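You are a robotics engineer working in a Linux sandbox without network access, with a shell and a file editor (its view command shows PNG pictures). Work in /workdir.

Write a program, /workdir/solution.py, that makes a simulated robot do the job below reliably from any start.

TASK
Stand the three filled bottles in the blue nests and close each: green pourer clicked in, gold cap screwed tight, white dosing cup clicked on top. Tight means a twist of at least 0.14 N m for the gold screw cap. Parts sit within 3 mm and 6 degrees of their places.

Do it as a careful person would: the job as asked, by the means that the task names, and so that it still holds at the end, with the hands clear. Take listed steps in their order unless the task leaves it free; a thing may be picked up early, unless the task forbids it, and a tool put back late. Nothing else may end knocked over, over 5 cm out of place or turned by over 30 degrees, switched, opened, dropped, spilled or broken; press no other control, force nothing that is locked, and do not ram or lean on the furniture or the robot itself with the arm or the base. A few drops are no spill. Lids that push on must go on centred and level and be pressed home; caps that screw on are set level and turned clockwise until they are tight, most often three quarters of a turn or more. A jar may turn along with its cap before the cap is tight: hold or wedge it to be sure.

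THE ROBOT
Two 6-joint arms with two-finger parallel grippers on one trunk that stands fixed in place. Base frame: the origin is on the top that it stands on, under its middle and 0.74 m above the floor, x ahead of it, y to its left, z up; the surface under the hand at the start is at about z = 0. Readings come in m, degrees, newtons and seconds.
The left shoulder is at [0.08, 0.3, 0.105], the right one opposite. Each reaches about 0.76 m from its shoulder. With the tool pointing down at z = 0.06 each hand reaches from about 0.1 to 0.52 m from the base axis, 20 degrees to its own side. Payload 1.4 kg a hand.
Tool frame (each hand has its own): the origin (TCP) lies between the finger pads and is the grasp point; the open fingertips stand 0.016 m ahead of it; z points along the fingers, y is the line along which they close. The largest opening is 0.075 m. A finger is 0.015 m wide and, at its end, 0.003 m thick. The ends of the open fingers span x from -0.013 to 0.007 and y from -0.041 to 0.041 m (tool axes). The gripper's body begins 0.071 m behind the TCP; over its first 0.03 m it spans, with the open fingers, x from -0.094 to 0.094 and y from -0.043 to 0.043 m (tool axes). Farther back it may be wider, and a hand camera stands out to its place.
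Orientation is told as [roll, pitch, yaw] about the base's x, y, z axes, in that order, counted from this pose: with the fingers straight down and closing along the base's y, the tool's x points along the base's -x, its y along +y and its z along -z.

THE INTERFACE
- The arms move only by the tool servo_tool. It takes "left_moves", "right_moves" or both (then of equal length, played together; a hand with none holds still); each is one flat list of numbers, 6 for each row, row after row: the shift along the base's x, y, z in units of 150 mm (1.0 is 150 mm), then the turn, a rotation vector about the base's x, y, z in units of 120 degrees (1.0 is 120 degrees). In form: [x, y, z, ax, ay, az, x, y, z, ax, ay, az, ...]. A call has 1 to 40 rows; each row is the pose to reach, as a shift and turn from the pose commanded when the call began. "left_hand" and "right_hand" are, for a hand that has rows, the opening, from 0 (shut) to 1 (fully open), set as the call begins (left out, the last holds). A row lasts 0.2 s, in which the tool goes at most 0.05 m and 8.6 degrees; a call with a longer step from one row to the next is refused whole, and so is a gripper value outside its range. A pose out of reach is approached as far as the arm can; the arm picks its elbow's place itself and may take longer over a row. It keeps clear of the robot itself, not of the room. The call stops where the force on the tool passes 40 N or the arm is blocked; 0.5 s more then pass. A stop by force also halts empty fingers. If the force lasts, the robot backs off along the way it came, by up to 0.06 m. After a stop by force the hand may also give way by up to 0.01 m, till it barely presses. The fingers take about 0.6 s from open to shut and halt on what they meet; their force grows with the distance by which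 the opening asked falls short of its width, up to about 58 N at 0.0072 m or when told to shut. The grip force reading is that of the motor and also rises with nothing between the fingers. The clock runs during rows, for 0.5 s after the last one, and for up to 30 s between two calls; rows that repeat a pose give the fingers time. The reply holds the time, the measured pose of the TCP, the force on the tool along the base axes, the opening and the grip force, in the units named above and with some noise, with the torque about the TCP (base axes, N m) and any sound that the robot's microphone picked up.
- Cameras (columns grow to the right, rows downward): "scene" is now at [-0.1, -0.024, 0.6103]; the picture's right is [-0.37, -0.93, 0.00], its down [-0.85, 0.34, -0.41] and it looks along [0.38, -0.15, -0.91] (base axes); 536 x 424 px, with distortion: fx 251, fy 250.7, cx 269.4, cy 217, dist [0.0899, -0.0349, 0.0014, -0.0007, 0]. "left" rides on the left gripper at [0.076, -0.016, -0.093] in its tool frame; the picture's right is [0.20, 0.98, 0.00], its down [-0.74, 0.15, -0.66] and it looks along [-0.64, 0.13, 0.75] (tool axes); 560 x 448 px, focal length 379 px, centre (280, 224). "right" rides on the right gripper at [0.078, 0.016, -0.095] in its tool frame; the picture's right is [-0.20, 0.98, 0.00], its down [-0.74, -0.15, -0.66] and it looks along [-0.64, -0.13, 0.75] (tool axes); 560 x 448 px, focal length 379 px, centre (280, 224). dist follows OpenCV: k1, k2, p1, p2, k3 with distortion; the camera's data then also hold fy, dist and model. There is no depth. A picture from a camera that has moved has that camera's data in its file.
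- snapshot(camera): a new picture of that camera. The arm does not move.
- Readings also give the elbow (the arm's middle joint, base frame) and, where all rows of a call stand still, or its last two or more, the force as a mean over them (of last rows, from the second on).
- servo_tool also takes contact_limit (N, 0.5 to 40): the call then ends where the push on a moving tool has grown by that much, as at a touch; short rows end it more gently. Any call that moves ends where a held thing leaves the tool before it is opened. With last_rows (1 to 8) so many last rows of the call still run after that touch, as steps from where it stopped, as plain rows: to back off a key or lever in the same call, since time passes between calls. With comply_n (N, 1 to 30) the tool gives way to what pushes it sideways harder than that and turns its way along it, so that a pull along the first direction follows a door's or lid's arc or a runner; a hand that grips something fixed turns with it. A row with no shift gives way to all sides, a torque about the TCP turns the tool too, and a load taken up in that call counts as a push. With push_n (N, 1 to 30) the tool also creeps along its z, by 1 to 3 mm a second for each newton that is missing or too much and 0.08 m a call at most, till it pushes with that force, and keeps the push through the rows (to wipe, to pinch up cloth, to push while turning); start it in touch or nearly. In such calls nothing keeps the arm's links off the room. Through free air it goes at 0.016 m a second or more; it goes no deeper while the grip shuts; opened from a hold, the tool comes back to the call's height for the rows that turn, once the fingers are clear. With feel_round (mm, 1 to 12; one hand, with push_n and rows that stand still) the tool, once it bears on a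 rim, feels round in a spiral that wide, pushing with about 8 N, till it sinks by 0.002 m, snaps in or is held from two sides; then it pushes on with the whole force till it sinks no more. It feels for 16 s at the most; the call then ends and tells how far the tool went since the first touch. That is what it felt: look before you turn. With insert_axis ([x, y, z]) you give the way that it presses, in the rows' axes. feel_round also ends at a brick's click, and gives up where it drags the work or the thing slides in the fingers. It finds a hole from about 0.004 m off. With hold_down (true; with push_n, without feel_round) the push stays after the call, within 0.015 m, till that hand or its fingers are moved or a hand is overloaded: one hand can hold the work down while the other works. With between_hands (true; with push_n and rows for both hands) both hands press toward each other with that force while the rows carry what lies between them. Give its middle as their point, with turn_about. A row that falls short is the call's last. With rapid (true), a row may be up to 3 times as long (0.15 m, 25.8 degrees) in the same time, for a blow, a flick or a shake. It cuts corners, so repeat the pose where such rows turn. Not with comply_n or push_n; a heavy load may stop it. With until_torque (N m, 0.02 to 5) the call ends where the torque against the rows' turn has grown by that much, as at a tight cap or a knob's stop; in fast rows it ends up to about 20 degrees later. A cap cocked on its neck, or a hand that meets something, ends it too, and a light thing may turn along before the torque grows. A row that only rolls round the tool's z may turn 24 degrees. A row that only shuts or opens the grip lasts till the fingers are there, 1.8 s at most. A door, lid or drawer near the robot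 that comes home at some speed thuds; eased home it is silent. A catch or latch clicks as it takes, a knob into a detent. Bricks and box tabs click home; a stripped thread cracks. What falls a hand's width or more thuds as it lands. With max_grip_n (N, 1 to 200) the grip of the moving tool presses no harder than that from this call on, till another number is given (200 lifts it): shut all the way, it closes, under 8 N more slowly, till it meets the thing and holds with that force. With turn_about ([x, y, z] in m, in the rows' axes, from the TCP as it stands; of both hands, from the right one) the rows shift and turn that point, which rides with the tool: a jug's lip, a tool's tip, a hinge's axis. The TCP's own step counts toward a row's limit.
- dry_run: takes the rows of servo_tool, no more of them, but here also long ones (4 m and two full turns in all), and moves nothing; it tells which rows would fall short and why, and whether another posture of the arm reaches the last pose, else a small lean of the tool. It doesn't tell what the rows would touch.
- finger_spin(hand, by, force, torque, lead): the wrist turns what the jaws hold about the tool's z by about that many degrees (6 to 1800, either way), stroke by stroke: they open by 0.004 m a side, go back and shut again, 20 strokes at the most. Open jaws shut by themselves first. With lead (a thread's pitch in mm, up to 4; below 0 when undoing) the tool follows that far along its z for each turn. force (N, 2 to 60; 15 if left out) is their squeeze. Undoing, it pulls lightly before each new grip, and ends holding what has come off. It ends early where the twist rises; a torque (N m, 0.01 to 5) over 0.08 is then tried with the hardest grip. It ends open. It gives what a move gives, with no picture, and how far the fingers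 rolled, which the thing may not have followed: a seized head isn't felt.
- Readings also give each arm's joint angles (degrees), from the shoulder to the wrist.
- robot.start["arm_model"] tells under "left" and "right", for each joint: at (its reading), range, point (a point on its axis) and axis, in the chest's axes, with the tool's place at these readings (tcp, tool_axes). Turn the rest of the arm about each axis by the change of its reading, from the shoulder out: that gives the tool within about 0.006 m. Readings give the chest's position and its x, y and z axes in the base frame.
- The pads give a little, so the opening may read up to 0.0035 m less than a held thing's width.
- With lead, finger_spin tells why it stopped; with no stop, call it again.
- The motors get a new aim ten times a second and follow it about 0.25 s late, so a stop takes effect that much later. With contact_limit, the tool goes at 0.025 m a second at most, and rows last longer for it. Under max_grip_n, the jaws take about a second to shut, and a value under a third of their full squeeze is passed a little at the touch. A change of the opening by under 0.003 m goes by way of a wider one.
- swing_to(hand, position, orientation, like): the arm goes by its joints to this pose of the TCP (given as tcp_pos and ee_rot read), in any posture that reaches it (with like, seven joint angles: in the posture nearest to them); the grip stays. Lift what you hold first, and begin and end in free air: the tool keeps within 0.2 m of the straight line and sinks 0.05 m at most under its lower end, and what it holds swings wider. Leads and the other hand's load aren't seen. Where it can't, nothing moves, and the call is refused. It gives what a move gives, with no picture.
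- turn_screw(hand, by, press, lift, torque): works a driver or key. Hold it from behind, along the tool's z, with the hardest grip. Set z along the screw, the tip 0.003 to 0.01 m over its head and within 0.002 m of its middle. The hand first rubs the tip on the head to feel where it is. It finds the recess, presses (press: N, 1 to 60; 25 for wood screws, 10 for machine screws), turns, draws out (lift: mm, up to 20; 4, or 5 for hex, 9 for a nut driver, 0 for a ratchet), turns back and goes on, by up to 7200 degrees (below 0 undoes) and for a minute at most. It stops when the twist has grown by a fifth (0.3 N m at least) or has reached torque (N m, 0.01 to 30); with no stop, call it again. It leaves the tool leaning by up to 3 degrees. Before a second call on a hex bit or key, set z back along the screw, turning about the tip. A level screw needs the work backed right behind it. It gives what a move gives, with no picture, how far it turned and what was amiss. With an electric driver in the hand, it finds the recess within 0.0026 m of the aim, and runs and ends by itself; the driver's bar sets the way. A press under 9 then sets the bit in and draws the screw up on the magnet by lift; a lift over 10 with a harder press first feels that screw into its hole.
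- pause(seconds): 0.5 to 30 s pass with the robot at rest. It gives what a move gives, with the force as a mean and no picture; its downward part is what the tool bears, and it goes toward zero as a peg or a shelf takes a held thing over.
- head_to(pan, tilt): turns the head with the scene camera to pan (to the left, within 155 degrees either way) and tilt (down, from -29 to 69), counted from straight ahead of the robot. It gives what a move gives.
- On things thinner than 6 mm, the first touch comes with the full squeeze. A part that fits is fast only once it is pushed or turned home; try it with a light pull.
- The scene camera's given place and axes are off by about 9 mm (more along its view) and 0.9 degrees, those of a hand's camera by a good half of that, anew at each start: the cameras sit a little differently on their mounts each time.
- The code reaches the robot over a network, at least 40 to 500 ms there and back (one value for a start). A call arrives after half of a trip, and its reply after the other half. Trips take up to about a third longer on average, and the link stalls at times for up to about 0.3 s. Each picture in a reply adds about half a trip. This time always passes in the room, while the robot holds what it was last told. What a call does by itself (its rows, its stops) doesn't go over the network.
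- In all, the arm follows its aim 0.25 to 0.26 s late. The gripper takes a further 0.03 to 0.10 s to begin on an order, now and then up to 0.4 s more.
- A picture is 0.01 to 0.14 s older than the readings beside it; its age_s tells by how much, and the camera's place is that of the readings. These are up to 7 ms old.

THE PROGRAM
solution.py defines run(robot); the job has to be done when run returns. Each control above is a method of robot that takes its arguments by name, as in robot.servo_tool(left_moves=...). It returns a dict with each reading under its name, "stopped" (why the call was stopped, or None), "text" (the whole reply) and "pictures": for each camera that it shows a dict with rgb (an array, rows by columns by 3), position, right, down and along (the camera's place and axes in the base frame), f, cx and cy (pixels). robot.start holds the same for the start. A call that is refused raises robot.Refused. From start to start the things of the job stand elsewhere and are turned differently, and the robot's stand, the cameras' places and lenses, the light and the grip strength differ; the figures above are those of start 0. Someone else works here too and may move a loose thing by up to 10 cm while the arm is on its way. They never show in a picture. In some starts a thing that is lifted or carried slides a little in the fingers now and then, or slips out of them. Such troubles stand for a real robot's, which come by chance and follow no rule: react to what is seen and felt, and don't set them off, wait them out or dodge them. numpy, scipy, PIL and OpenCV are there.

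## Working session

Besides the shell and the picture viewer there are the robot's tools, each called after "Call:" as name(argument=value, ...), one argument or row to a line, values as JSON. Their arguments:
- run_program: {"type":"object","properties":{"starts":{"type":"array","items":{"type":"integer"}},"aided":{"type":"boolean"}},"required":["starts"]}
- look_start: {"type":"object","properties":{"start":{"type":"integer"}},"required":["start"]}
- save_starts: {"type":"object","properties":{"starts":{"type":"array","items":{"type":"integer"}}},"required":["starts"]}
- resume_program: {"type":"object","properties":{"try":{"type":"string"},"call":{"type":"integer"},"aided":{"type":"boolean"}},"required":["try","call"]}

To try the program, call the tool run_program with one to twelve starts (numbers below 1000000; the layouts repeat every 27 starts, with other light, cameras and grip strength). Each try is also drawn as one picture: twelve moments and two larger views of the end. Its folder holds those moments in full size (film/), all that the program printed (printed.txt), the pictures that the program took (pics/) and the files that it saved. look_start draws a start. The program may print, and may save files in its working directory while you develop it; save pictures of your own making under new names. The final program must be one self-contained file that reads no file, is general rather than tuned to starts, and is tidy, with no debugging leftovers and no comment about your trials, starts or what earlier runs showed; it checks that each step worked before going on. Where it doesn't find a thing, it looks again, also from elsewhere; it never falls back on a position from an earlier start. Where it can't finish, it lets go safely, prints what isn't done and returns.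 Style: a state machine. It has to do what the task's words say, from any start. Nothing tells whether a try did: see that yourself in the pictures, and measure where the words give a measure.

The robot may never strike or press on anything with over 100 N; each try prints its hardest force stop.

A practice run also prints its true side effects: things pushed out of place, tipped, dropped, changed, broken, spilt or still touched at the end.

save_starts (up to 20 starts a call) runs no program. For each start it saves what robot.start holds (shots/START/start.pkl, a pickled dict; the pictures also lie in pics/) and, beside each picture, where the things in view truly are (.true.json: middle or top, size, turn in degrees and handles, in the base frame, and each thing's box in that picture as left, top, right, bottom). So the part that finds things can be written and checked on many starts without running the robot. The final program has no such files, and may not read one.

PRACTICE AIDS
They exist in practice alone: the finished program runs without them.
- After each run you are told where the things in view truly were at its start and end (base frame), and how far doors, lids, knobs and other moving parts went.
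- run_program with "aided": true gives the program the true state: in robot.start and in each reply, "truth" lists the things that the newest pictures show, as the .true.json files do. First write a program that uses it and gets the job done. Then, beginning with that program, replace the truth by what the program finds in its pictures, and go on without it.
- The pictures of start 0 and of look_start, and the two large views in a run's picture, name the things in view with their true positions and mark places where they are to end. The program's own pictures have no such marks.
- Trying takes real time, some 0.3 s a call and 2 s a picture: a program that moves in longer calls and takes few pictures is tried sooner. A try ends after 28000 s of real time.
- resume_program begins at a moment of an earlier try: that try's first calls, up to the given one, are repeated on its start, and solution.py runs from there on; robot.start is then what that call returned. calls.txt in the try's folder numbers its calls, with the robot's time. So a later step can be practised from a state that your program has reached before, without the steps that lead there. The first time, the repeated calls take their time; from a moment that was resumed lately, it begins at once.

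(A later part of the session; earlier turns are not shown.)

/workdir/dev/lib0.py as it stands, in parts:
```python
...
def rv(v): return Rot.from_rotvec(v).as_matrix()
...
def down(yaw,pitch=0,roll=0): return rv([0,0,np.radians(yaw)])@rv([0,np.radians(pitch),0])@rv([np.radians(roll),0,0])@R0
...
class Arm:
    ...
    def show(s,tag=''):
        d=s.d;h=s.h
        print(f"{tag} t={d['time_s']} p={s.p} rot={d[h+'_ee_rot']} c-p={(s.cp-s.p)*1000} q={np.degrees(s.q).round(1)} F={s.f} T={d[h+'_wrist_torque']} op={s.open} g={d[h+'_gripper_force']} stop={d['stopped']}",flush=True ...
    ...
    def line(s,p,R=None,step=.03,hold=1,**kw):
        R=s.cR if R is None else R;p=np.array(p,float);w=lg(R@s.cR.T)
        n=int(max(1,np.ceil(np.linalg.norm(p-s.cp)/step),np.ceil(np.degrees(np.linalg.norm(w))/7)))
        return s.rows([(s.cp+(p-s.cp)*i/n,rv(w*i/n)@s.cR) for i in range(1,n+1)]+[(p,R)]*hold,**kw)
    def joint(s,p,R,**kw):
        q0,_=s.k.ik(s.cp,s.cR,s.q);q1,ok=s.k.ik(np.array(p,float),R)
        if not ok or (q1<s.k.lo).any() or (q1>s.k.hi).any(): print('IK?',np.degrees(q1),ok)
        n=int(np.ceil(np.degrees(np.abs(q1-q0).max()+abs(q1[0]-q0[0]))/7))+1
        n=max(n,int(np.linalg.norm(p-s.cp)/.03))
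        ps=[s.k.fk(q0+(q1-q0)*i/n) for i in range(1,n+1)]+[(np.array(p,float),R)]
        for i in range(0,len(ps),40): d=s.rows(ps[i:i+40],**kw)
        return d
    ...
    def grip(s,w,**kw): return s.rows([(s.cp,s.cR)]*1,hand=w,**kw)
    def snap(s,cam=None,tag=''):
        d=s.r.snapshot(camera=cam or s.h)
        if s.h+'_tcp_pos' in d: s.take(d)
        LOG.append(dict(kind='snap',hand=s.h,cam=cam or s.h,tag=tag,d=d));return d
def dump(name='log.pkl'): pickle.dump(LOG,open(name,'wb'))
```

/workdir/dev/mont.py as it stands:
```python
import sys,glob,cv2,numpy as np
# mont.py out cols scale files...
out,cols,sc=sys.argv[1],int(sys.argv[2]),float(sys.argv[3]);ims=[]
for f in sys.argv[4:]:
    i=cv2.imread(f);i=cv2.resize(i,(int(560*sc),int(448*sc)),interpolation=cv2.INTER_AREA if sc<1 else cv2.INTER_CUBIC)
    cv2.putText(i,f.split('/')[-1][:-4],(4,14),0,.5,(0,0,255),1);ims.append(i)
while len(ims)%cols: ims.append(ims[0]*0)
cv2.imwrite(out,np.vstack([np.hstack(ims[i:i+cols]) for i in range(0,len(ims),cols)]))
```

View /workdir/dev/m0.png

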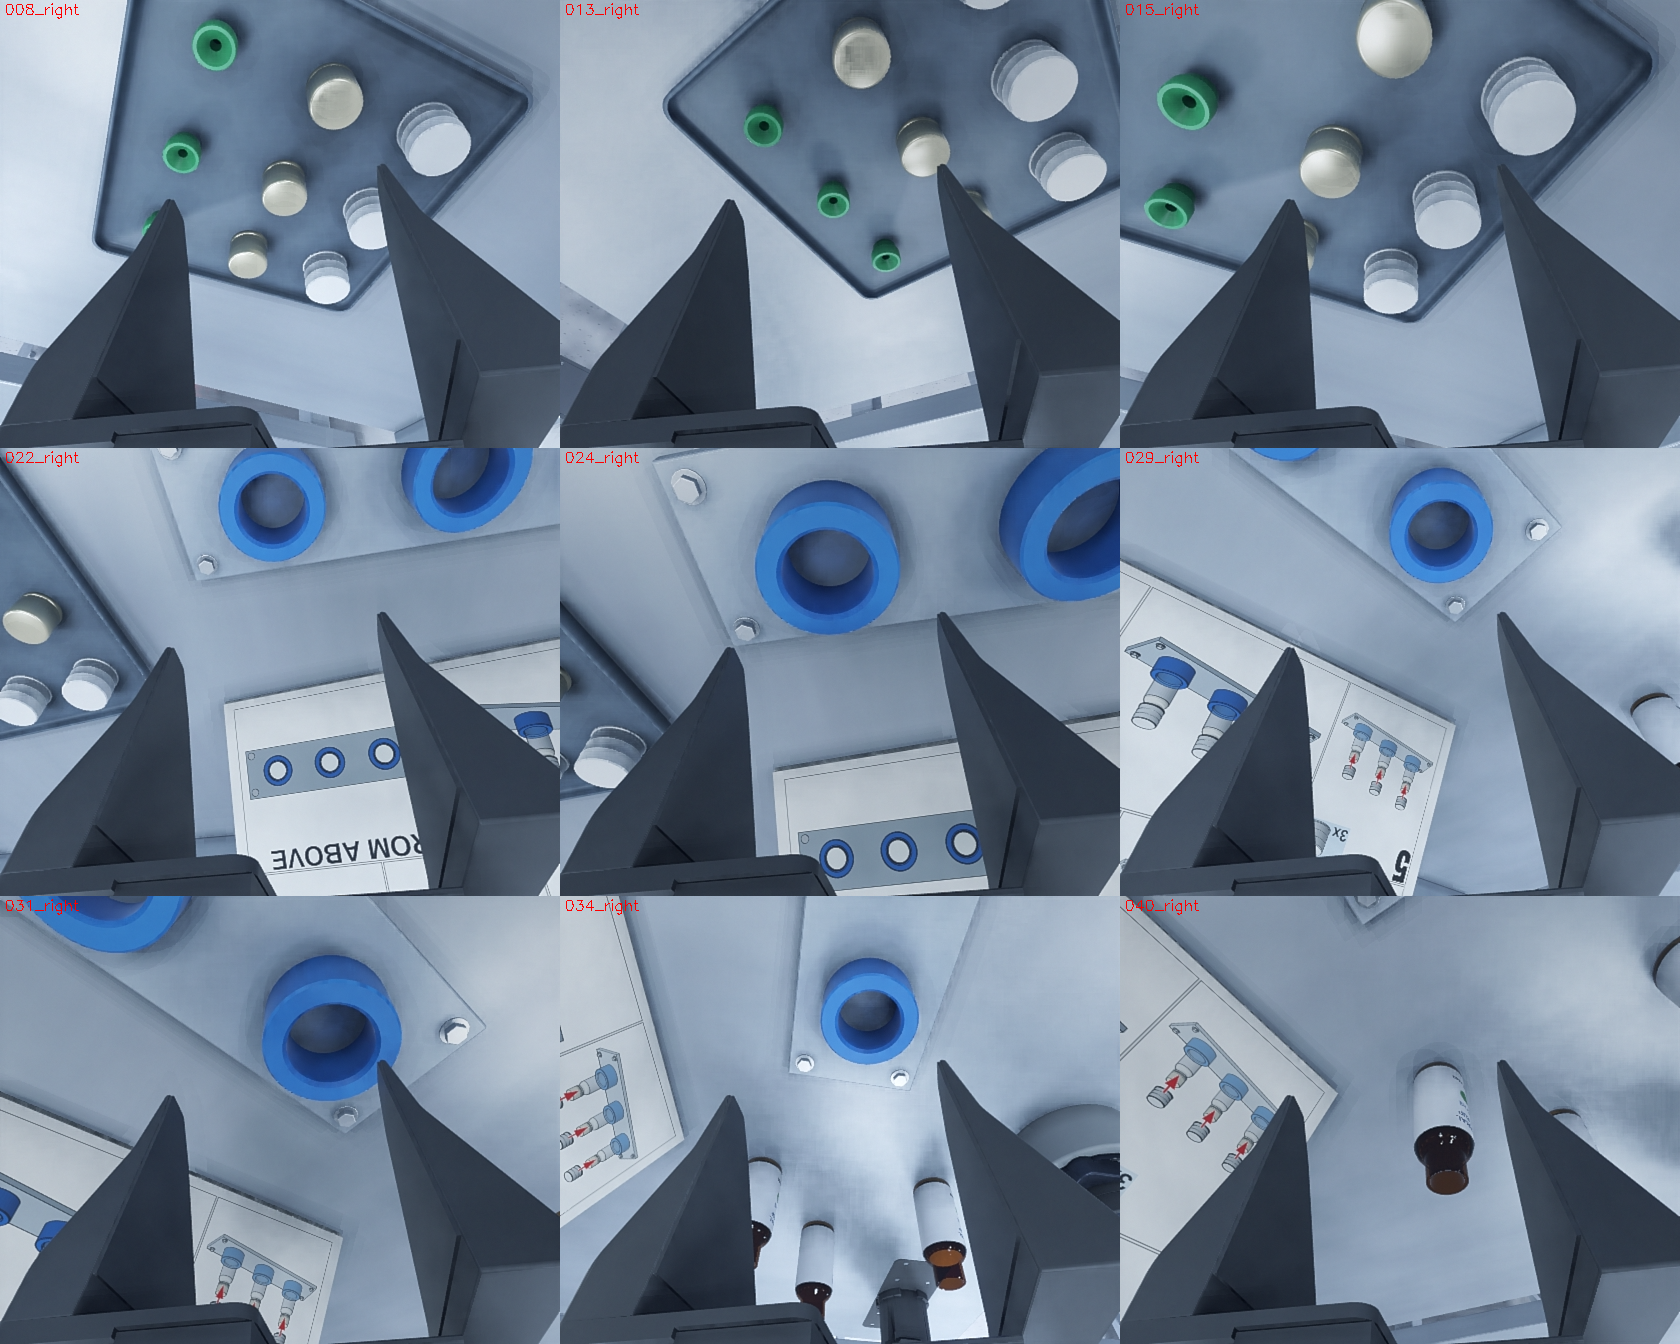

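```bash
cd /workdir; cat > dev/e2.py <<'EOF'
import sys;sys.path.insert(0,'/workdir/dev')
from lib0 import *
def run(robot):
    a=Arm(robot,'right');b=Arm(robot,'left')
    a.line(a.cp+[0,0,.02])
    def pol(az,r,z,g=-1): return np.array([.06+r*np.cos(np.radians(az)),.3*g+r*np.sin(np.radians(az)),z])
    for az,r,z,dy,pit,ro in [(-50,.3,.14,0,0,0),(-50,.3,.10,0,0,0),(-50,.3,.14,0,0,0),(-50,.33,.14,0,10,0) ,(-50,.36,.13,0,15,0),(-50,.25,.15,0,-15,0),(-50,.2,.15,0,-30,0),(-58,.3,.14,0,0,0),(-42,.3,.14,0,0,0),(-50,.3,.14,45,0,0),(-50,.3,.14,90,0,0),(-50,.3,.14,45,0,0),(-50,.3,.14,0,0,0),(-50,.3,.14,-45,0,0),(-50,.3,.14,-90,0,0),(-50,.3,.14,0,0,0),(-50,.3,.14,0,0,15),(-50,.3,.14,0,0,0),(-50,.3,.14,0,0,-15),(-50,.3,.14,0,0,0)]:
        if pit>0: z=.1
        a.joint(pol(az,r,z),down(az+dy,pit,ro));a.show();a.snap(tag='tray')
    a.joint(pol(-50,.28,.1),down(-50,-35));a.joint(pol(-50,.28,.06),down(-50,-35));a.show();a.snap(tag='side')
    a.joint(pol(-60,.33,.055),down(-60,-35));a.show();a.snap(tag='side')
    a.joint(pol(-40,.33,.06),down(-40,-35));a.show();a.snap(tag='side')
    a.joint(pol(-40,.25,.14),down(-40,-20));a.joint(pol(50,.25,.14),down(50,-20));
    a.joint(pol(50,.23,.06),down(50,-30));a.show();a.snap(tag='side')
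    a.joint(pol(62,.35,.07),down(62,-45));a.show();a.snap(tag='side')
    a.joint(pol(62,.42,.075),down(62,-45));a.show();a.snap(tag='side')
    a.joint(pol(62,.42,.14),down(62,-20));a.show();a.snap(tag='side')
    a.joint(pol(62,.42,.12),down(62,-8));a.show();a.snap(tag='side')
    a.joint(pol(50,.25,.14),down(50,0))
    for w in [1,.8,.6,.4,.2,0]:
        a.grip(w);a.show();a.snap(tag='fingers')
    dump()
EOF
cp dev/e2.py solution.py
```

```text
(no output)
```

Call:
run_program(
  starts=[0],
  aided=true,
)

```text
start 0: the program ran to its end; ended at 81 s after 73 calls; force stops 0; side effects: none; picture: runs/006_start0/film.png
truly, at the start (base frame, m): filled amber bottle middle [0.254, 0.073, 0.047], turned -89.0 degrees; filled amber bottle middle [0.192, 0.159, 0.047], turned -102.0 degrees; filled amber bottle middle [0.096, 0.071, 0.047], turned -64.0 degrees; green pourer middle [0.178, -0.485, 0.013], turned -173.0 degrees; gold screw cap middle [0.244, -0.477, 0.016], turned -173.0 degrees; white dosing cup middle [0.309, -0.469, 0.017], turned -173.0 degrees; green pourer middle [0.186, -0.55, 0.013], turned -173.0 degrees; gold screw cap middle [0.252, -0.543, 0.016], turned -173.0 degrees; white dosing cup middle [0.317, -0.535, 0.017], turned -173.0 degrees; green pourer middle [0.194, -0.616, 0.013], turned -173.0 degrees; gold screw cap middle [0.26, -0.608, 0.016], turned -173.0 degrees; white dosing cup middle [0.325, -0.6, 0.017], turned -173.0 degrees; grey closure tray middle [0.252, -0.543, 0.006], turned -83.0 degrees
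truly, at the end (base frame, m): filled amber bottle middle [0.255, 0.082, 0.047], turned -73.0 degrees; filled amber bottle middle [0.192, 0.159, 0.047], turned -102.0 degrees; filled amber bottle middle [0.096, 0.071, 0.047], turned -64.0 degrees; white dosing cup middle [0.309, -0.469, 0.017], turned -173.0 degrees; green pourer middle [0.186, -0.55, 0.013], turned -173.0 degrees; green pourer middle [0.194, -0.616, 0.013], turned -173.0 degrees; leaflet middle [0.437, -0.156, 0.133], turned -84.0 degrees
56 -0.563   0.0537] rot=[0.0, -39.2, -59.9] c-p=[ 19.4    -22.7884   1.3   ] q=[-61.4 -15.9 140.8  15.9  89.   -1.2] F=[-0.4  1.2  1.9] T=[0.05, 0.06, -0.04] op=0.0749 g=0.0 stop=None
 t=53.9 p=[ 0.2965 -0.4906  0.058 ] rot=[0.0, -39.2, -39.8] c-p=[ 16.2947 -21.5199   2.    ] q=[-38.7 -15.5 139.6  16.7  90.7   0.8] F=[-1.4 -0.6 -1. ] T=[-0.02, -0.05, -0.01] op=0.0749 g=0.1 stop=None
 t=64.3 p=[ 0.1901 -0.1045  0.0596] rot=[0.0, -34.2, 50.1] c-p=[ 17.7412 -19.3098   0.4   ] q=[ 58.3 -29.5 145.   30.5  94.7   6.8] F=[1.7 0.2 1. ] T=[-0.01, 0.05, -0.02] op=0.0749 g=0.1 stop=None
 t=66.6 p=[0.2083 0.0272 0.0688] rot=[0.3, -49.4, 61.4] c-p=[ 16.015  -18.1683   1.2   ] q=[ 67.   -9.3 138.2   1.9  93.9   3.6] F=[-1.  -0.6  1. ] T=[0.01, -0.03, 0.01] op=0.0749 g=0.0 stop=None
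 t=68.2 p=[0.2399 0.0898 0.0755] rot=[0.2, -49.9, 61.5] c-p=[ 17.2781 -18.962   -0.5   ] q=[ 66.3   5.3 122.9   2.1  93.4   3.1] F=[-1.  -0.8  0. ] T=[0.08, -0.05, -0.03] op=0.0749 g=0.1 stop=None
 t=70.8 p=[0.2411 0.0905 0.14  ] rot=[-0.4, -24.8, 62.3] c-p=[ 16.0781 -19.662    0.    ] q=[65.5 22.  75.6 57.6 91.8  3. ] F=[ 0.2 -1.8 -0.7] T=[0.02, -0.02, -0.02] op=0.0749 g=0.1 stop=None
 t=72.5 p=[0.2407 0.0907 0.121 ] rot=[-0.3, -12.9, 62.3] c-p=[ 16.4781 -19.862   -1.    ] q=[65.3 35.1 58.7 73.4 91.   2.9] F=[-1.9 -2.  -0.6] T=[0.02, -0.04, 0.0] op=0.0749 g=0.0 stop=None
 t=75.9 p=[ 0.2058 -0.0866  0.14  ] rot=[-0.1, -4.8, 50.3] c-p=[ 14.8969 -21.8889   0.    ] q=[55.2  2.2 98.3 74.7 90.5  4.9] F=[0.6 1.6 0.2] T=[-0.03, -0.02, -0.02] op=0.0749 g=0.0 stop=None
 t=76.9 p=[ 0.2055 -0.0865  0.1404] rot=[-0.1, -4.9, 50.4] c-p=[ 15.1969 -21.9889  -0.4   ] q=[55.3  2.1 98.3 74.7 90.5  4.9] F=[0.8 0.5 0.1] T=[-0.01, 0.0, 0.02] op=0.0603 g=0.1 stop=None
 t=78.0 p=[ 0.2047 -0.0866  0.1402] rot=[-0.1, -4.8, 50.0] c-p=[ 15.9969 -21.8889  -0.2   ] q=[55.3  2.1 98.3 74.8 90.6  5.3] F=[ 1.2 -0.8  0.4] T=[0.02, 0.02, 0.01] op=0.0449 g=0.0 stop=None
 t=79.0 p=[ 0.2045 -0.0877  0.14  ] rot=[-0.1, -4.7, 50.0] c-p=[ 16.1969 -20.7889   0.    ] q=[55.3  2.  98.6 74.8 90.6  5.2] F=[0.9 0.5 0.4] T=[0.0, 0.05, 0.03] op=0.0301 g=0.1 stop=None
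 t=80.1 p=[ 0.2045 -0.0877  0.14  ] rot=[-0.1, -4.7, 50.0] c-p=[ 16.1969 -20.7889   0.    ] q=[55.2  2.  98.5 74.8 90.5  5.2] F=[-0.1  1.1 -0.2] T=[0.05, -0.02, 0.0] op=0.015 g=0.0 stop=None
 t=81.1 p=[ 0.2045 -0.0878  0.14  ] rot=[-0.1, -4.7, 50.0] c-p=[ 16.1969 -20.6889   0.    ] q=[55.2  2.  98.5 74.8 90.5  5.2] F=[ 0.  -0.5  0.7] T=[-0.01, 0.0, 0.02] op=0.0 g=44.8 stop=None
```

```bash
cd /workdir; cut -c1-200 runs/006_start0/printed.txt | head -24; cd runs/006_start0/pics; python3 ../../../dev/mont.py /workdir/dev/m0.png 3 1 $(ls *right.png | sed -n '22,29p;35p')
```

```text
 t=5.1 p=[ 0.2512 -0.5311  0.1381] rot=[-0.3, 0.3, -49.7] c-p=[1.6363 1.2867 1.9   ] q=[-50.2  16.3  83.   81.   90.3  -0.5] F=[ 0.1 -0.5 -0.4] T=[0.02, 0.01, 0.05] op=0.0749 g=0.2 stop=None
 t=6.6 p=[ 0.2516 -0.5315  0.0992] rot=[-0.3, 0.0, -49.7] c-p=[1.2363 1.6867 0.8   ] q=[-50.2  16.1  92.   71.9  90.3  -0.5] F=[-0.6 -0.4  0.9] T=[0.01, 0.04, 0.0] op=0.0749 g=0.1 stop=None
 t=8.0 p=[ 0.2526 -0.5313  0.1363] rot=[-0.3, -0.1, -49.7] c-p=[0.2363 1.4867 3.7   ] q=[-50.   16.1  83.6  80.2  90.3  -0.3] F=[ 0.   0.5 -0.4] T=[-0.04, -0.05, -0.02] op=0.0749 g=0.1 stop=None
 t=9.7 p=[ 0.2716 -0.554   0.1008] rot=[0.0, 9.7, -50.0] c-p=[ 0.5199  1.2053 -0.8   ] q=[-50.2  32.6  70.5  86.6  90.   -0.1] F=[-1.5  0.3 -1.1] T=[0.0, -0.02, 0.0] op=0.0749 g=0.0 stop=None
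IK? [-50.      47.7146  47.3812  99.9042  90.       0.    ] True
 t=10.5 p=[ 0.2742 -0.5569  0.0996] rot=[0.1, 10.2, -50.2] c-p=[ 17.2035 -18.876    0.4   ] q=[-50.2  34.1  68.6  87.5  89.9  -0.1] F=[-3.9  4.4 -2.4] T=[-0.07, -0.04, 0.06] op=0.0749 g=0.1 stop=None
 t=13.4 p=[ 0.2039 -0.4714  0.1484] rot=[-0.2, -19.2, -50.0] c-p=[ 16.7969 -20.1111   1.6   ] q=[-49.9 -18.4 114.4  64.8  90.2   0.1] F=[ 0.8 -0.6  1. ] T=[0.04, 0.04, 0.02] op=0.0749 g=0.1 stop=None
 t=15.2 p=[ 0.1711 -0.4332  0.1504] rot=[-0.2, -34.3, -49.9] c-p=[ 17.4575 -20.0089  -0.4   ] q=[-50.1 -44.4 129.6  60.5  90.1  -0.2] F=[-1.  -0.4 -0.8] T=[0.02, 0.01, 0.09] op=0.0749 g=0.1 stop=None
 t=18.1 p=[ 0.2026 -0.5331  0.14  ] rot=[0.3, -4.9, -57.8] c-p=[ 16.3758 -21.3144   0.    ] q=[-58.6   5.4  94.9  74.8  89.6  -0.8] F=[-0.2  1.8 -1.4] T=[-0.02, -0.02, 0.01] op=0.0749 g=0.0 stop=None
 t=20.1 p=[ 0.2668 -0.4809  0.1386] rot=[0.2, -4.4, -42.1] c-p=[ 16.1434 -19.8392   1.4   ] q=[-41.4   6.1  94.5  74.9  89.9   0.7] F=[ 0.6 -0.7 -0.3] T=[-0.01, 0.0, -0.01] op=0.0749 g=0.1 stop=None
 t=22.6 p=[ 0.2373 -0.511   0.1397] rot=[-0.2, -4.4, -5.2] c-p=[ 15.5363 -18.8133   0.3   ] q=[-45.7   4.8  95.7  76.1  87.3 -40.4] F=[ 1.5 -0.9 -1.5] T=[-0.07, -0.05, -0.02] op=0.0749 g=0.1 stop=None
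 t=25.0 p=[ 0.2373 -0.5112  0.1387] rot=[-0.4, -4.3, 39.7] c-p=[ 15.5363 -18.6133   1.3   ] q=[-43.5   0.7 100.1  78.2  85.8 -83.1] F=[ 0.6 -0.4 -0.3] T=[-0.01, 0.02, 0.0] op=0.0749 g=0.0 stop=None
 t=27.5 p=[ 0.2351 -0.5072  0.1398] rot=[0.2, -4.4, -4.4] c-p=[ 17.7363 -22.6133   0.2   ] q=[-45.6   4.   96.5  76.3  86.9 -41.1] F=[-0.9  0.5 -0.2] T=[0.07, -0.02, 0.04] op=0.0749 g=0.0 stop=None
 t=29.9 p=[ 0.236  -0.508   0.1401] rot=[0.0, -4.5, -49.6] c-p=[ 16.8363 -21.8133  -0.1   ] q=[-49.7   5.6  94.7  75.2  90.   -0.1] F=[ 0.2 -1.7  0.6] T=[0.12, 0.02, 0.05] op=0.0749 g=0.1 stop=None
 t=32.3 p=[ 0.2379 -0.5096  0.1391] rot=[0.2, -4.4, -94.7] c-p=[ 14.9363 -20.2133   0.9   ] q=[-54.    4.6  96.   76.   92.7  40.7] F=[ 0.   0.1 -0.5] T=[-0.01, -0.04, 0.04] op=0.0749 g=0.2 stop=None
 t=34.8 p=[ 0.238  -0.5103  0.1391] rot=[0.0, -4.2, -139.3] c-p=[ 14.8363 -19.5133   0.9   ] q=[-56.3   1.1  99.6  78.7  94.2  83. ] F=[ 1.7 -0.7  0.6] T=[0.0, 0.01, 0.0] op=0.0749 g=0.0 stop=None
 t=38.4 p=[ 0.2354 -0.5089  0.1387] rot=[-0.2, -4.5, -50.4] c-p=[ 17.4363 -20.9133   1.3   ] q=[-49.9   5.6  95.   74.9  90.3   0.5] F=[-1.2  1.2 -1.9] T=[0.02, 0.02, -0.04] op=0.0749 g=0.2 stop=None
 t=40.3 p=[ 0.2365 -0.5096  0.1393] rot=[14.7, -4.7, -51.1] c-p=[ 16.3363 -20.2133   0.7   ] q=[-57.9   6.7  94.7  75.6  74.9  -7. ] F=[ 0.4  1.5 -0.3] T=[-0.03, 0.06, -0.08] op=0.0749 g=0.0 stop=None
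 t=42.1 p=[ 0.2361 -0.5101  0.1383] rot=[0.3, -4.1, -50.0] c-p=[ 16.7363 -19.7133   1.7   ] q=[-50.2   6.2  94.4  75.2  89.7  -0.1] F=[ 2.  -1.7  0.8] T=[0.04, 0.05, -0.05] op=0.0749 g=0.0 stop=None
 t=44.0 p=[ 0.2361 -0.5098  0.1405] rot=[-14.6, -4.5, -48.6] c-p=[ 16.7363 -20.0133  -0.5   ] q=[-42.    6.9  94.4  76.  105.    6.8] F=[-1.   0.  -0.2] T=[0.05, -0.02, 0.0] op=0.0749 g=0.0 stop=None
 t=46.0 p=[ 0.2357 -0.5101  0.1386] rot=[-0.1, -4.4, -50.0] c-p=[ 17.1363 -19.7133   1.4   ] q=[-50.    6.   94.6  75.   90.1   0. ] F=[-0.9  4.  -2.5] T=[-0.07, 0.03, -0.08] op=0.0749 g=0.1 stop=None
 t=49.8 p=[ 0.2235 -0.4943  0.0615] rot=[-0.2, -39.7, -49.6] c-p=[ 16.4805 -20.1924  -1.5   ] q=[-49.9 -29.7 147.2  22.8  90.   -0.2] F=[-1.2  0.2  1. ] T=[0.02, -0.01, 0.04] op=0.0749 g=0.0 stop=None
 t=51.7 p=[ 0.2056 -0.563   0.0537] rot=[0.0, -39.2, -59.9] c-p=[ 19.4    -22.7884   1.3   ] q=[-61.4 -15.9 140.8  15.9  89.   -1.2] F=[-0.4  1.2  1.9] T=[0.05, 0.06, -0.04] op=0.0749 g=0.0 stop=None
 t=53.9 p=[ 0.2965 -0.4906  0.058 ] rot=[0.0, -39.2, -39.8] c-p=[ 16.2947 -21.5199   2.    ] q=[-38.7 -15.5 139.6  16.7  90.7   0.8] F=[-1.4 -0.6 -1. ] T=[-0.02, -0.05, -0.01] op=0.0749 g=0.1 stop=Non
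```

View /workdir/dev/m0.png

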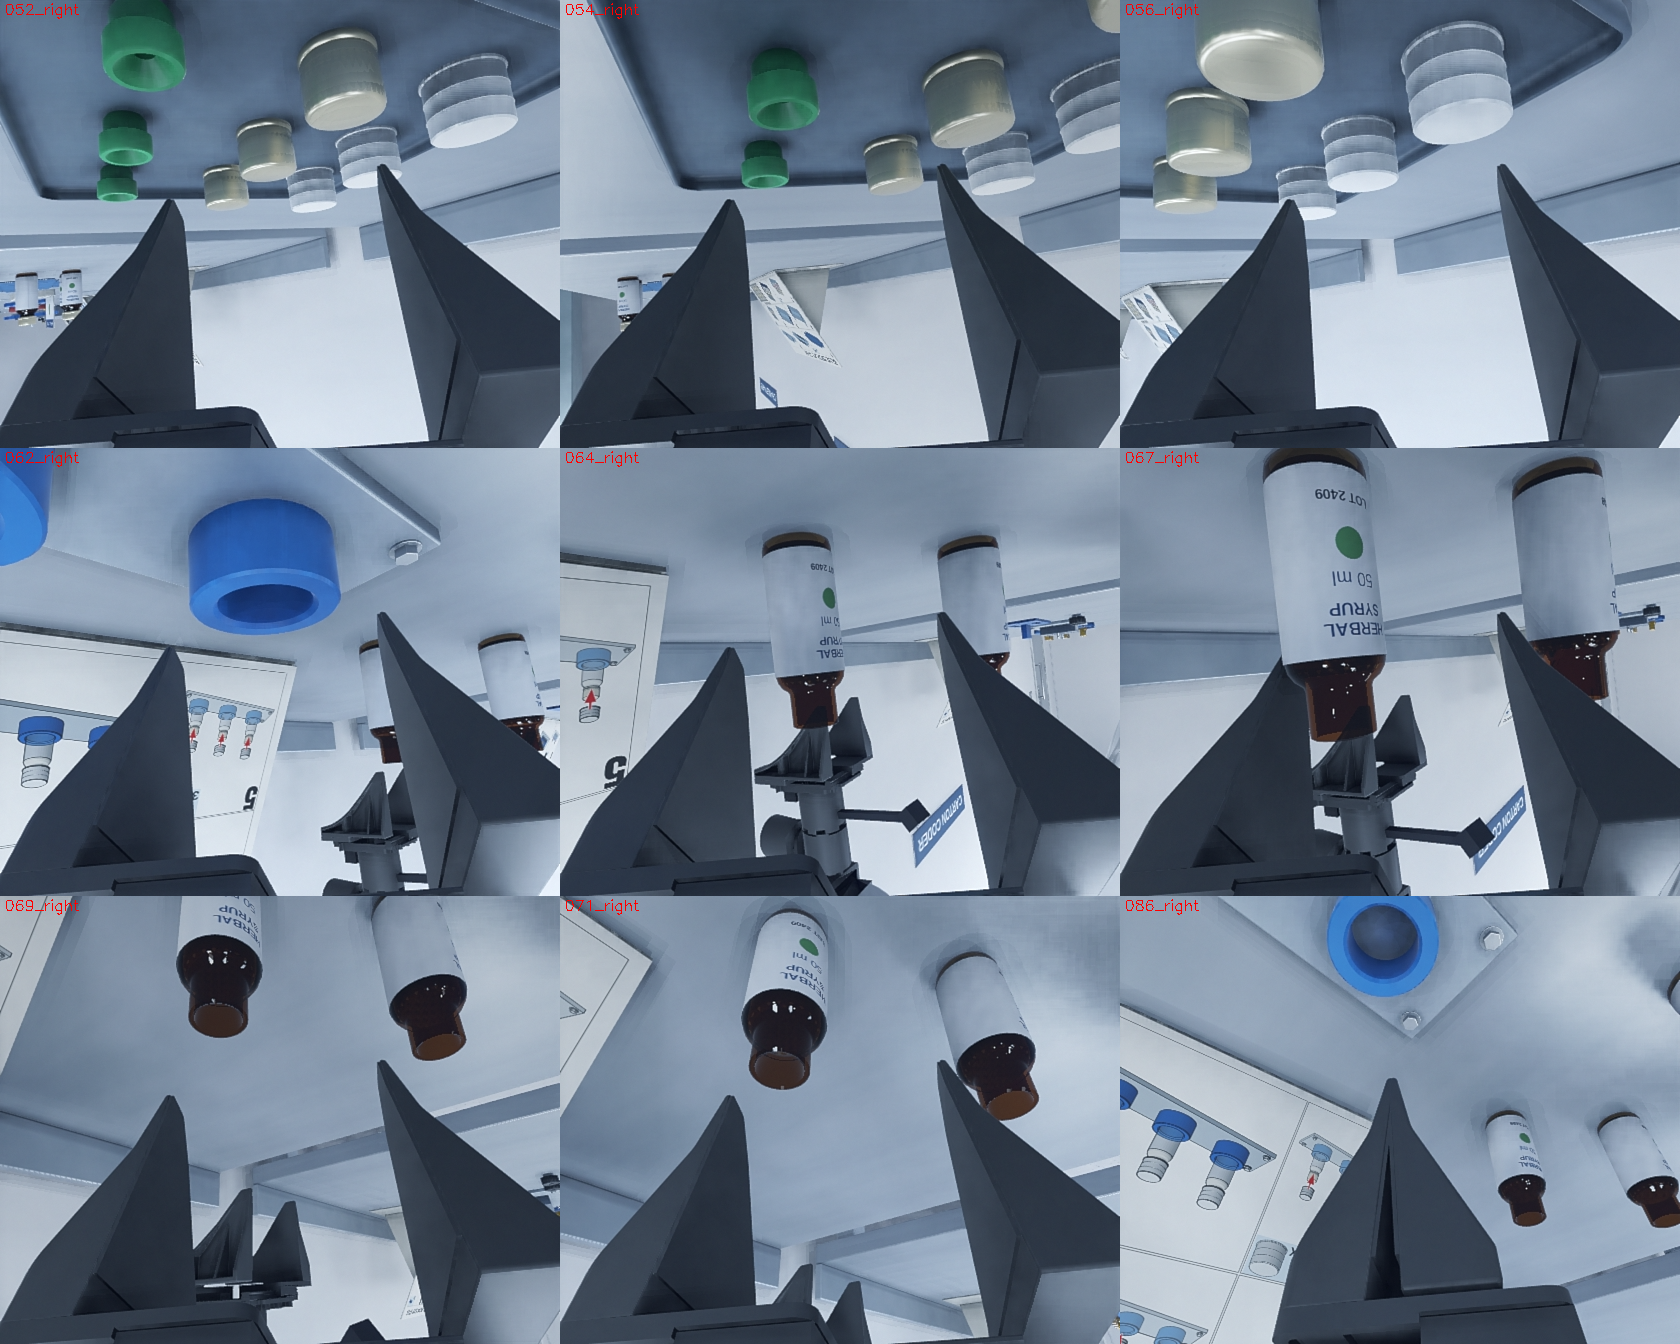

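```bash
cd /workdir
python3 -c "
import cv2,numpy as np
def c(f,x,y,w=130,h=130):
    return cv2.resize(cv2.imread('runs/'+f)[y:y+h,x:x+w],None,fx=4,fy=4,interpolation=cv2.INTER_CUBIC)
p='006_start0/pics/'
a=np.hstack([c(p+'054_right.png',160,25),c(p+'052_right.png',280,15),c(p+'056_right.png',272,18)])
b=np.hstack([c(p+'067_right.png',150,180),c(p+'071_right.png',160,75),c(p+'071_right.png',330,130)])
cv2.imwrite('dev/m0.png',np.vstack([a,b]))
"
```

```text
(no output)
```

View /workdir/dev/m0.png

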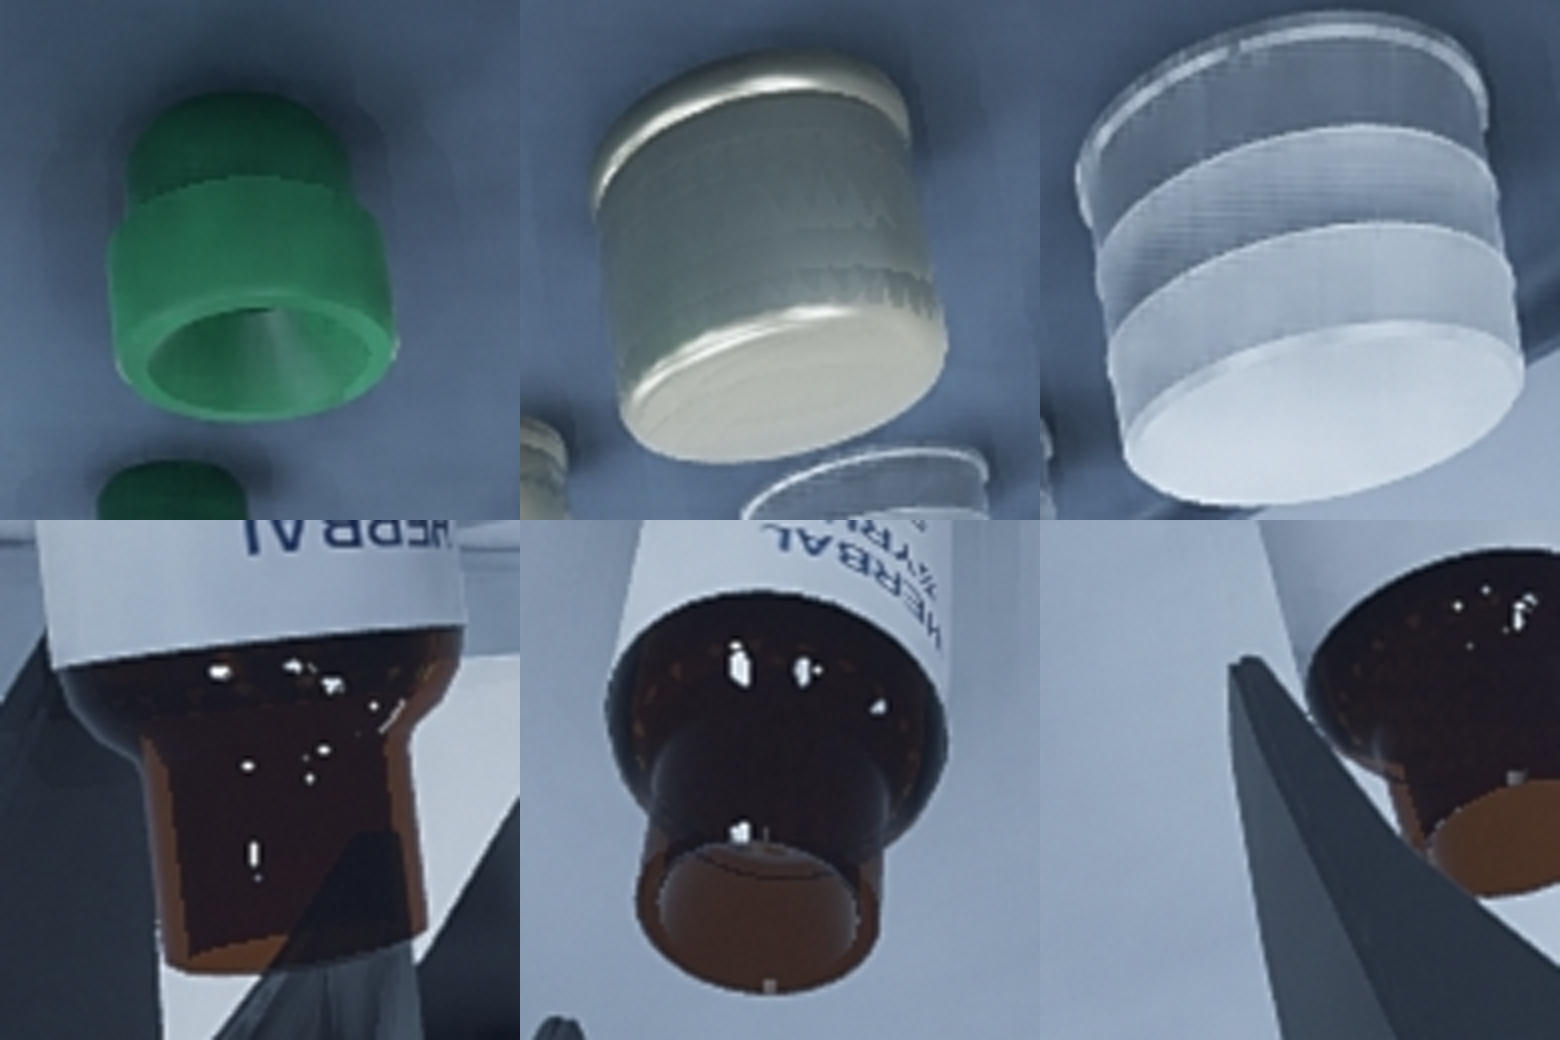

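```bash
cd /workdir; cat > dev/vis0.py <<'EOF'
import numpy as np,cv2
from lib0 import *
ANG=np.linspace(0,2*np.pi,64,endpoint=False);CS=np.c_[np.cos(ANG),np.sin(ANG)]
SH={'pourer':[[(11,9),(11,17.3),(10.3,18)],[(8.2,0),(8.8,1.5),(8.8,9)]],
    'cap':[[(13.3,2),(13.3,22.5),(12.9,23.5),(12,24)],[(14,.5),(14,1.5)]],
    'cup':[[(16.2,2),(15.6,25),(14.8,26)],[(17,0),(17,1.2)]],
    'bottle':[[(11,75),(11,93)],[(17.5,1),(17.5,67),(16,71),(11,75)]],
    'nest':[[(28,6),(28,30),(27,31)]]}
def frame(a):
    x=np.cross(a,[1,0,0] if abs(a[0])<.8 else [0,1,0]);x/=np.linalg.norm(x);return np.c_[x,np.cross(a,x),a]
def pr(P,f=379.3): return P[...,:2]/P[...,2:]*f+[280,224]
def outline(shape,X,a,gap=2.5):
    """camera frame. returns local points, image normals, meta"""
    F=frame(a);hulls=[];out=[]
    for piece in shape:
        L=np.vstack([np.c_[CS*r,np.full(len(CS),z)] for r,z in piece])*1e-3
        uv=pr(X+L@F.T);h=cv2.convexHull(uv.astype(np.float32),returnPoints=False)[:,0]
        hulls.append(uv[h]);A,B=uv[h],uv[np.roll(h,-1)];e=B-A;l=np.linalg.norm(e,axis=1)+1e-9
        n=np.c_[e[:,1],-e[:,0]]/l[:,None]
        if np.sum(n*(A-A.mean(0)))<0:n=-n
        c=np.r_[0,np.cumsum(l)];s=np.linspace(0,c[-1],max(16,int(c[-1]/gap)),endpoint=False);k=np.searchsorted(c,s,'right')-1;t=((s-c[k])/l[k])[:,None]
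        out.append([L[h[k]]*(1-t)+L[np.roll(h,-1)[k]]*t,n[k],np.c_[np.full(len(k),len(out)),h[k],np.roll(h,-1)[k],t],A,n])
    Ls=[];Ns=[];Ms=[]
    for i,(L,n,m,_,_) in enumerate(out):
        uv=pr(X+L@F.T);keep=np.ones(len(L),bool)
        for j,(_,_,_,A,nn) in enumerate(out):
            if j!=i: keep&=(uv@nn.T-(A*nn).sum(1)).max(1)>(0 if i<j else 1.0)
        Ls.append(L[keep]);Ns.append(n[keep]);Ms.append(m[keep])
    return np.vstack(Ls),np.vstack(Ns),np.vstack(Ms),F
def search(img,uv,n,w,mask=None):
    s=np.arange(-w-1,w+1.01,.5);t=np.c_[-n[:,1],n[:,0]]
    acc=0
    for k in (-1,0,1):
        P=(uv[:,None]+s[None,:,None]*n[:,None]+k*t[:,None]-.5).astype(np.float32)
        acc=acc+cv2.remap(img,P[...,0],P[...,1],cv2.INTER_LINEAR,borderMode=cv2.BORDER_REPLICATE)
    g=np.linalg.norm(acc[:,2:]-acc[:,:-2],axis=2)/3;s=s[1:-1]
    k=np.argmax((g*np.exp(-.5*(s/(w*.9))**2))[:,1:-1],1)+1;i=np.arange(len(g))
    for _ in range(2):
        k=np.clip(k+(g[i,k+1]>g[i,k]).astype(int)-(g[i,k-1]>g[i,k]).astype(int),1,len(s)-2)
    a,b,c=g[i,k-1],g[i,k],g[i,k+1]
    d=s[k]+.25*np.clip((a-c)/np.minimum(a-2*b+c,-1e-6),-2,2)
    ok=(uv>3).all(1)&(uv<[557,445]).all(1)&(b>4)
    if mask is not None: ok&=mask[np.clip(uv[:,1].astype(int),0,447),np.clip(uv[:,0].astype(int),0,559)]==0
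    return d,b*ok
def fit(img,shape,X,a,mask=None,ws=(6,4,2.5,2),prior=.02):
    X0=X.copy()
    for w in ws:
        L,n,m,F=outline(shape,X,a);P=X+L@F.T;uv=pr(P);d,b=search(img,uv,n,w,mask)
        J=np.c_[n,-(n*P[:,:2]/P[:,2:]).sum(1)]*379.3/P[:,2:];x=np.zeros(3);w0=np.minimum(b/15,1)
        for sc in (w/2,w/4,w/4):
            W=w0/(1+((d-J@x)/sc)**2)**2
            x=np.linalg.solve(J.T@(J*W[:,None])+np.eye(3)/prior**2,J.T@(W*d)+(X0-X)/prior**2)
        X=X+x
    r=d-J@x
    return dict(X=X,q=np.mean((np.abs(r)<.8)&(b>0)),vis=np.mean(b>0),e=uv+d[:,None]*n,n=n,m=m,W=W,F=F,L=L,r=r)
def grads(img):
    s=cv2.GaussianBlur(img,(0,0),1.5)
    return cv2.Sobel(s,cv2.CV_32F,1,0)/8,cv2.Sobel(s,cv2.CV_32F,0,1)/8
def slide(G,uv,n,R,step=2):
    o=np.arange(-R,R+1,step);U=np.clip(uv[:,0].astype(int)[:,None,None]+o[None,None,:],0,559);V=np.clip(uv[:,1].astype(int)[:,None,None]+o[None,:,None],0,447)
    gx,gy=G[0][V,U],G[1][V,U];nx,ny=n[:,0,None,None,None],n[:,1,None,None,None]
    s=np.clip(np.linalg.norm(gx*nx+gy*ny,axis=3)-np.linalg.norm(-gx*ny+gy*nx,axis=3),0,8).mean(0)
    k=np.unravel_index(s.argmax(),s.shape);return np.array([o[k[1]],o[k[0]]]),s.max()
def campose(p): 
    R=np.c_[p['right'],p['down'],p['along']];u,_,v=np.linalg.svd(R);return u@v,np.array(p['position'])
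EOF
cat > dev/c1.py <<'EOF'
import sys;sys.path.insert(0,'/workdir/dev')
from vis0 import *
import json
from scipy.optimize import least_squares
T=json.load(open('shots/0/pics/000_scene.true.json'))['things']
K={'green pourer':'pourer','gold screw cap':'cap','white dosing cup':'cup'}
O=[(K[t['name']],np.array(t['centre'][:2]+[.004])) for t in T if t['name'] in K]
# regular grid
g=np.array([[i%3-1,i//3-1] for i in range(9)]);XY=np.array([o[1][:2] for o in O]);c=XY.mean(0);M=np.linalg.lstsq(g,XY-c,rcond=None)[0];print(M,np.linalg.norm(M,axis=1))
u,_,v=np.linalg.svd(M);XY=c+g@(u@v*.066);O=[(o[0],np.r_[x,.004]) for o,x in zip(O,XY)]
res=[];ims=[]
for run in ['005','006']:
  last=None
  for e in pickle.load(open(f'runs/{run}_start0/log.pkl','rb')):
    if e['kind']=='move': last=e['d'];continue
    p=e['d']['pictures']['right'];R,t=campose(p);img=p['rgb'].astype(np.float32);G=grads(img)
    mask=cv2.dilate((cv2.GaussianBlur(img,(0,0),1).max(2)<70).astype(np.uint8)*(np.arange(448)[:,None]>160).astype(np.uint8),np.ones((5,5),np.uint8))
    ob=[];vis=p['rgb'].copy()
    cand=[(i,k,R.T@(X-t)) for i,(k,X) in enumerate(O)];cand=[c for c in cand if c[2][2]>.04 and (np.abs(pr(c[2])-[280,224])<[300,240]).all()]
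    if len(cand)<5: continue
    for i,k,X in cand:
        L,n,m,F=outline(SH[k],X,R[2]);off,s=slide(G,pr(X+L@F.T),n,30);X=X+np.r_[off*X[2]/379.3,0]
        f=fit(img,SH[k],X,R[2],mask)
        if f['q']>.55:
            ob.append((i,k,f))
            for x in f['e'][f['W']>.3]: vis[int(x[1]),int(x[0])]=(255,0,0)
    if len(ob)>=5: res.append(dict(R=R,t=t,ob=ob,d=last,img=img,mask=mask,tag=e['tag']));ims.append(vis)
pickle.dump((O,res),open('dev/c1.pkl','wb'))
for r in res:
    def f(x):
        R=rv(x[:3])@r['R'];t=r['t']+x[3:];o=[]
        for i,k,b in r['ob']:
            P=R.T@(O[i][1]-t)+b['L']@b['F'].T
            o.append(((pr(P)-b['e'])*b['n']).sum(1)*np.sqrt(b['W']))
        return np.concatenate(o)
    s=least_squares(f,np.zeros(6),loss='soft_l1',f_scale=.5,x_scale=.01);x=s.x
    tcp=np.array(r['d']['right_tcp_pos']);dt=rv(x[:3])@(tcp-r['t'])+r['t']+x[3:]-tcp
    print(len(r['ob']),np.delete(r['d']['right_joint angles'],2),'rot',np.degrees(x[:3]).round(2),'cam',(x[3:]*1e3).round(1),'tcp',(dt*1e3).round(1),np.sqrt(np.mean(s.fun**2)).round(2))
cv2.imwrite('dev/m0.png',np.hstack([ims[2],ims[8],ims[-2]])[...,::-1])
EOF
time python3 dev/c1.py
```

```text
[[ 0.0655  0.0078]
 [ 0.008  -0.0655]] [0.066 0.066]
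8 [-60.1   5.4  93.3  81.6  90.2  -0.4] rot [ 0.17 -0.49  1.88] cam [-6.7  0.1 -0.4] tcp [-3.4  1.2 -0.4] 0.85
8 [-50.2   4.9 100.9  74.5  90.1  -0.3] rot [ 0.06 -0.77  1.96] cam [-7.7  1.1 -0.6] tcp [-4.   2.5 -0.1] 0.95
9 [-42.1   0.7 105.2  74.3  90.  -51.9] rot [-0.22 -0.51  1.86] cam [-5.9 -3.5 -0.2] tcp [-5.  -1.3  0.6] 0.74
5 [-57.6   0.5 105.2  74.2  90.   52. ] rot [-0.45  0.2   2.1 ] cam [1.1 5.4 0.7] tcp [3.3 3.2 1.4] 0.88
6 [-45.1  16.2  96.3  67.8  90.1   0.3] rot [-0.3  -0.67  1.82] cam [-7.1  1.9 -1. ] tcp [-3.8  2.8 -0.2] 1.14
5 [-45.2  -0.2 115.1  65.7  90.    0. ] rot [ 0.61 -0.72  1.74] cam [-6.5  0.1  2.1] tcp [-3.3  2.5  1.9] 0.58
7 [-30.   -6.  105.   81.1  89.8   0.1] rot [-1.56 -0.73  1.49] cam [-6.1  6.3 -4.1] tcp [-3.5  5.3 -1.9] 6.46
7 [-50.2  16.3  83.   81.   90.3  -0.5] rot [-0.53  0.52  1.54] cam [-2.4  3.6 -0.5] tcp [-1.4  3.7 -0.2] 1.08
7 [-50.2  16.1  92.   71.9  90.3  -0.5] rot [-0.89  0.89  1.13] cam [-0.6  5.2 -1.1] tcp [-0.7  4.5 -0.6] 0.91
7 [-50.   16.1  83.6  80.2  90.3  -0.3] rot [-0.57  0.47  1.74] cam [-2.3  3.5 -0.7] tcp [-0.9  3.8 -0.3] 1.06
6 [-50.2  32.6  70.5  86.6  90.   -0.1] rot [0.51 0.79 1.52] cam [ 0.7 -1.5  0.9] tcp [0.7 0.2 0. ] 1.17
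5 [-50.2  34.1  68.6  87.5  89.9  -0.1] rot [-0.23  2.08  1.12] cam [ 6.4  1.3 -0.3] tcp [ 3.6  1.3 -1. ] 1.18
8 [-49.9 -18.4 114.4  64.8  90.2   0.1] rot [-0.31 -0.39  1.91] cam [-8.3  1.9 -1.8] tcp [-4.8  3.4 -1. ] 0.57
9 [-50.1 -44.4 129.6  60.5  90.1  -0.2] rot [-0.56  0.01  1.58] cam [-7.9  1.8 -1. ] tcp [-5.1  3.3 -0. ] 0.51
6 [-58.6   5.4  94.9  74.8  89.6  -0.8] rot [0.08 0.31 2.02] cam [-3.7  2.3  1.6] tcp [-1.3  3.6  1.3] 0.81
8 [-41.4   6.1  94.5  74.9  89.9   0.7] rot [-0.38 -0.3   1.78] cam [-6.2  1.8 -1.3] tcp [-3.6  2.9 -0.5] 0.95
7 [-45.7   4.8  95.7  76.1  87.3 -40.4] rot [-1.03 -0.53  1.7 ] cam [-6.4  1.3 -2.3] tcp [-4.9  2.2 -1.1] 0.73
5 [-43.5   0.7 100.1  78.2  85.8 -83.1] rot [-0.14 -2.46  1.74] cam [-11.6  -6.1  -5.9] tcp [-9.1 -3.9 -2.7] 0.7
7 [-45.6   4.   96.5  76.3  86.9 -41.1] rot [-0.55 -0.98  2.02] cam [-8.5 -0.6 -2.3] tcp [-6.3  1.5 -0.6] 0.68
8 [-49.7   5.6  94.7  75.2  90.   -0.1] rot [-0.28 -0.59  2.  ] cam [-6.4  3.1 -1.9] tcp [-2.9  4.2 -1. ] 0.99
6 [-54.    4.6  96.   76.   92.7  40.7] rot [-0.33  0.5   1.61] cam [ 2.4  5.5 -1. ] tcp [ 4.   4.4 -0.3] 0.82
5 [-56.3   1.1  99.6  78.7  94.2  83. ] rot [0.22 1.1  2.1 ] cam [8.  3.2 0.3] tcp [8.  0.8 1.6] 0.49
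8 [-49.9   5.6  95.   74.9  90.3   0.5] rot [-0.45 -0.55  1.62] cam [-7.1  2.9 -2. ] tcp [-4.1  3.4 -1. ] 1.01
8 [-57.9   6.7  94.7  75.6  74.9  -7. ] rot [-1.14 -0.39  1.82] cam [-6.2  3.5 -1.6] tcp [-3.7  3.7  0. ] 0.88
8 [-50.2   6.2  94.4  75.2  89.7  -0.1] rot [-0.42 -0.53  1.72] cam [-7.   2.9 -1.9] tcp [-3.9  3.5 -0.9] 1.01
8 [-42.    6.9  94.4  76.  105.    6.8] rot [ 0.15 -0.55  1.64] cam [-6.8  3.  -1.8] tcp [-3.5  4.  -1.7] 0.97
7 [-50.    6.   94.6  75.   90.1   0. ] rot [-0.82 -1.12  1.83] cam [-8.4  4.4 -4.1] tcp [-4.2  4.5 -2.2] 0.86
6 [-49.9 -29.7 147.2  22.8  90.   -0.2] rot [-0.47  0.24  1.23] cam [-6.6  2.7 -1.3] tcp [-4.5  4.  -0.7] 0.57
real	0m3.496s
user	0m3.220s
sys	0m0.385s
```

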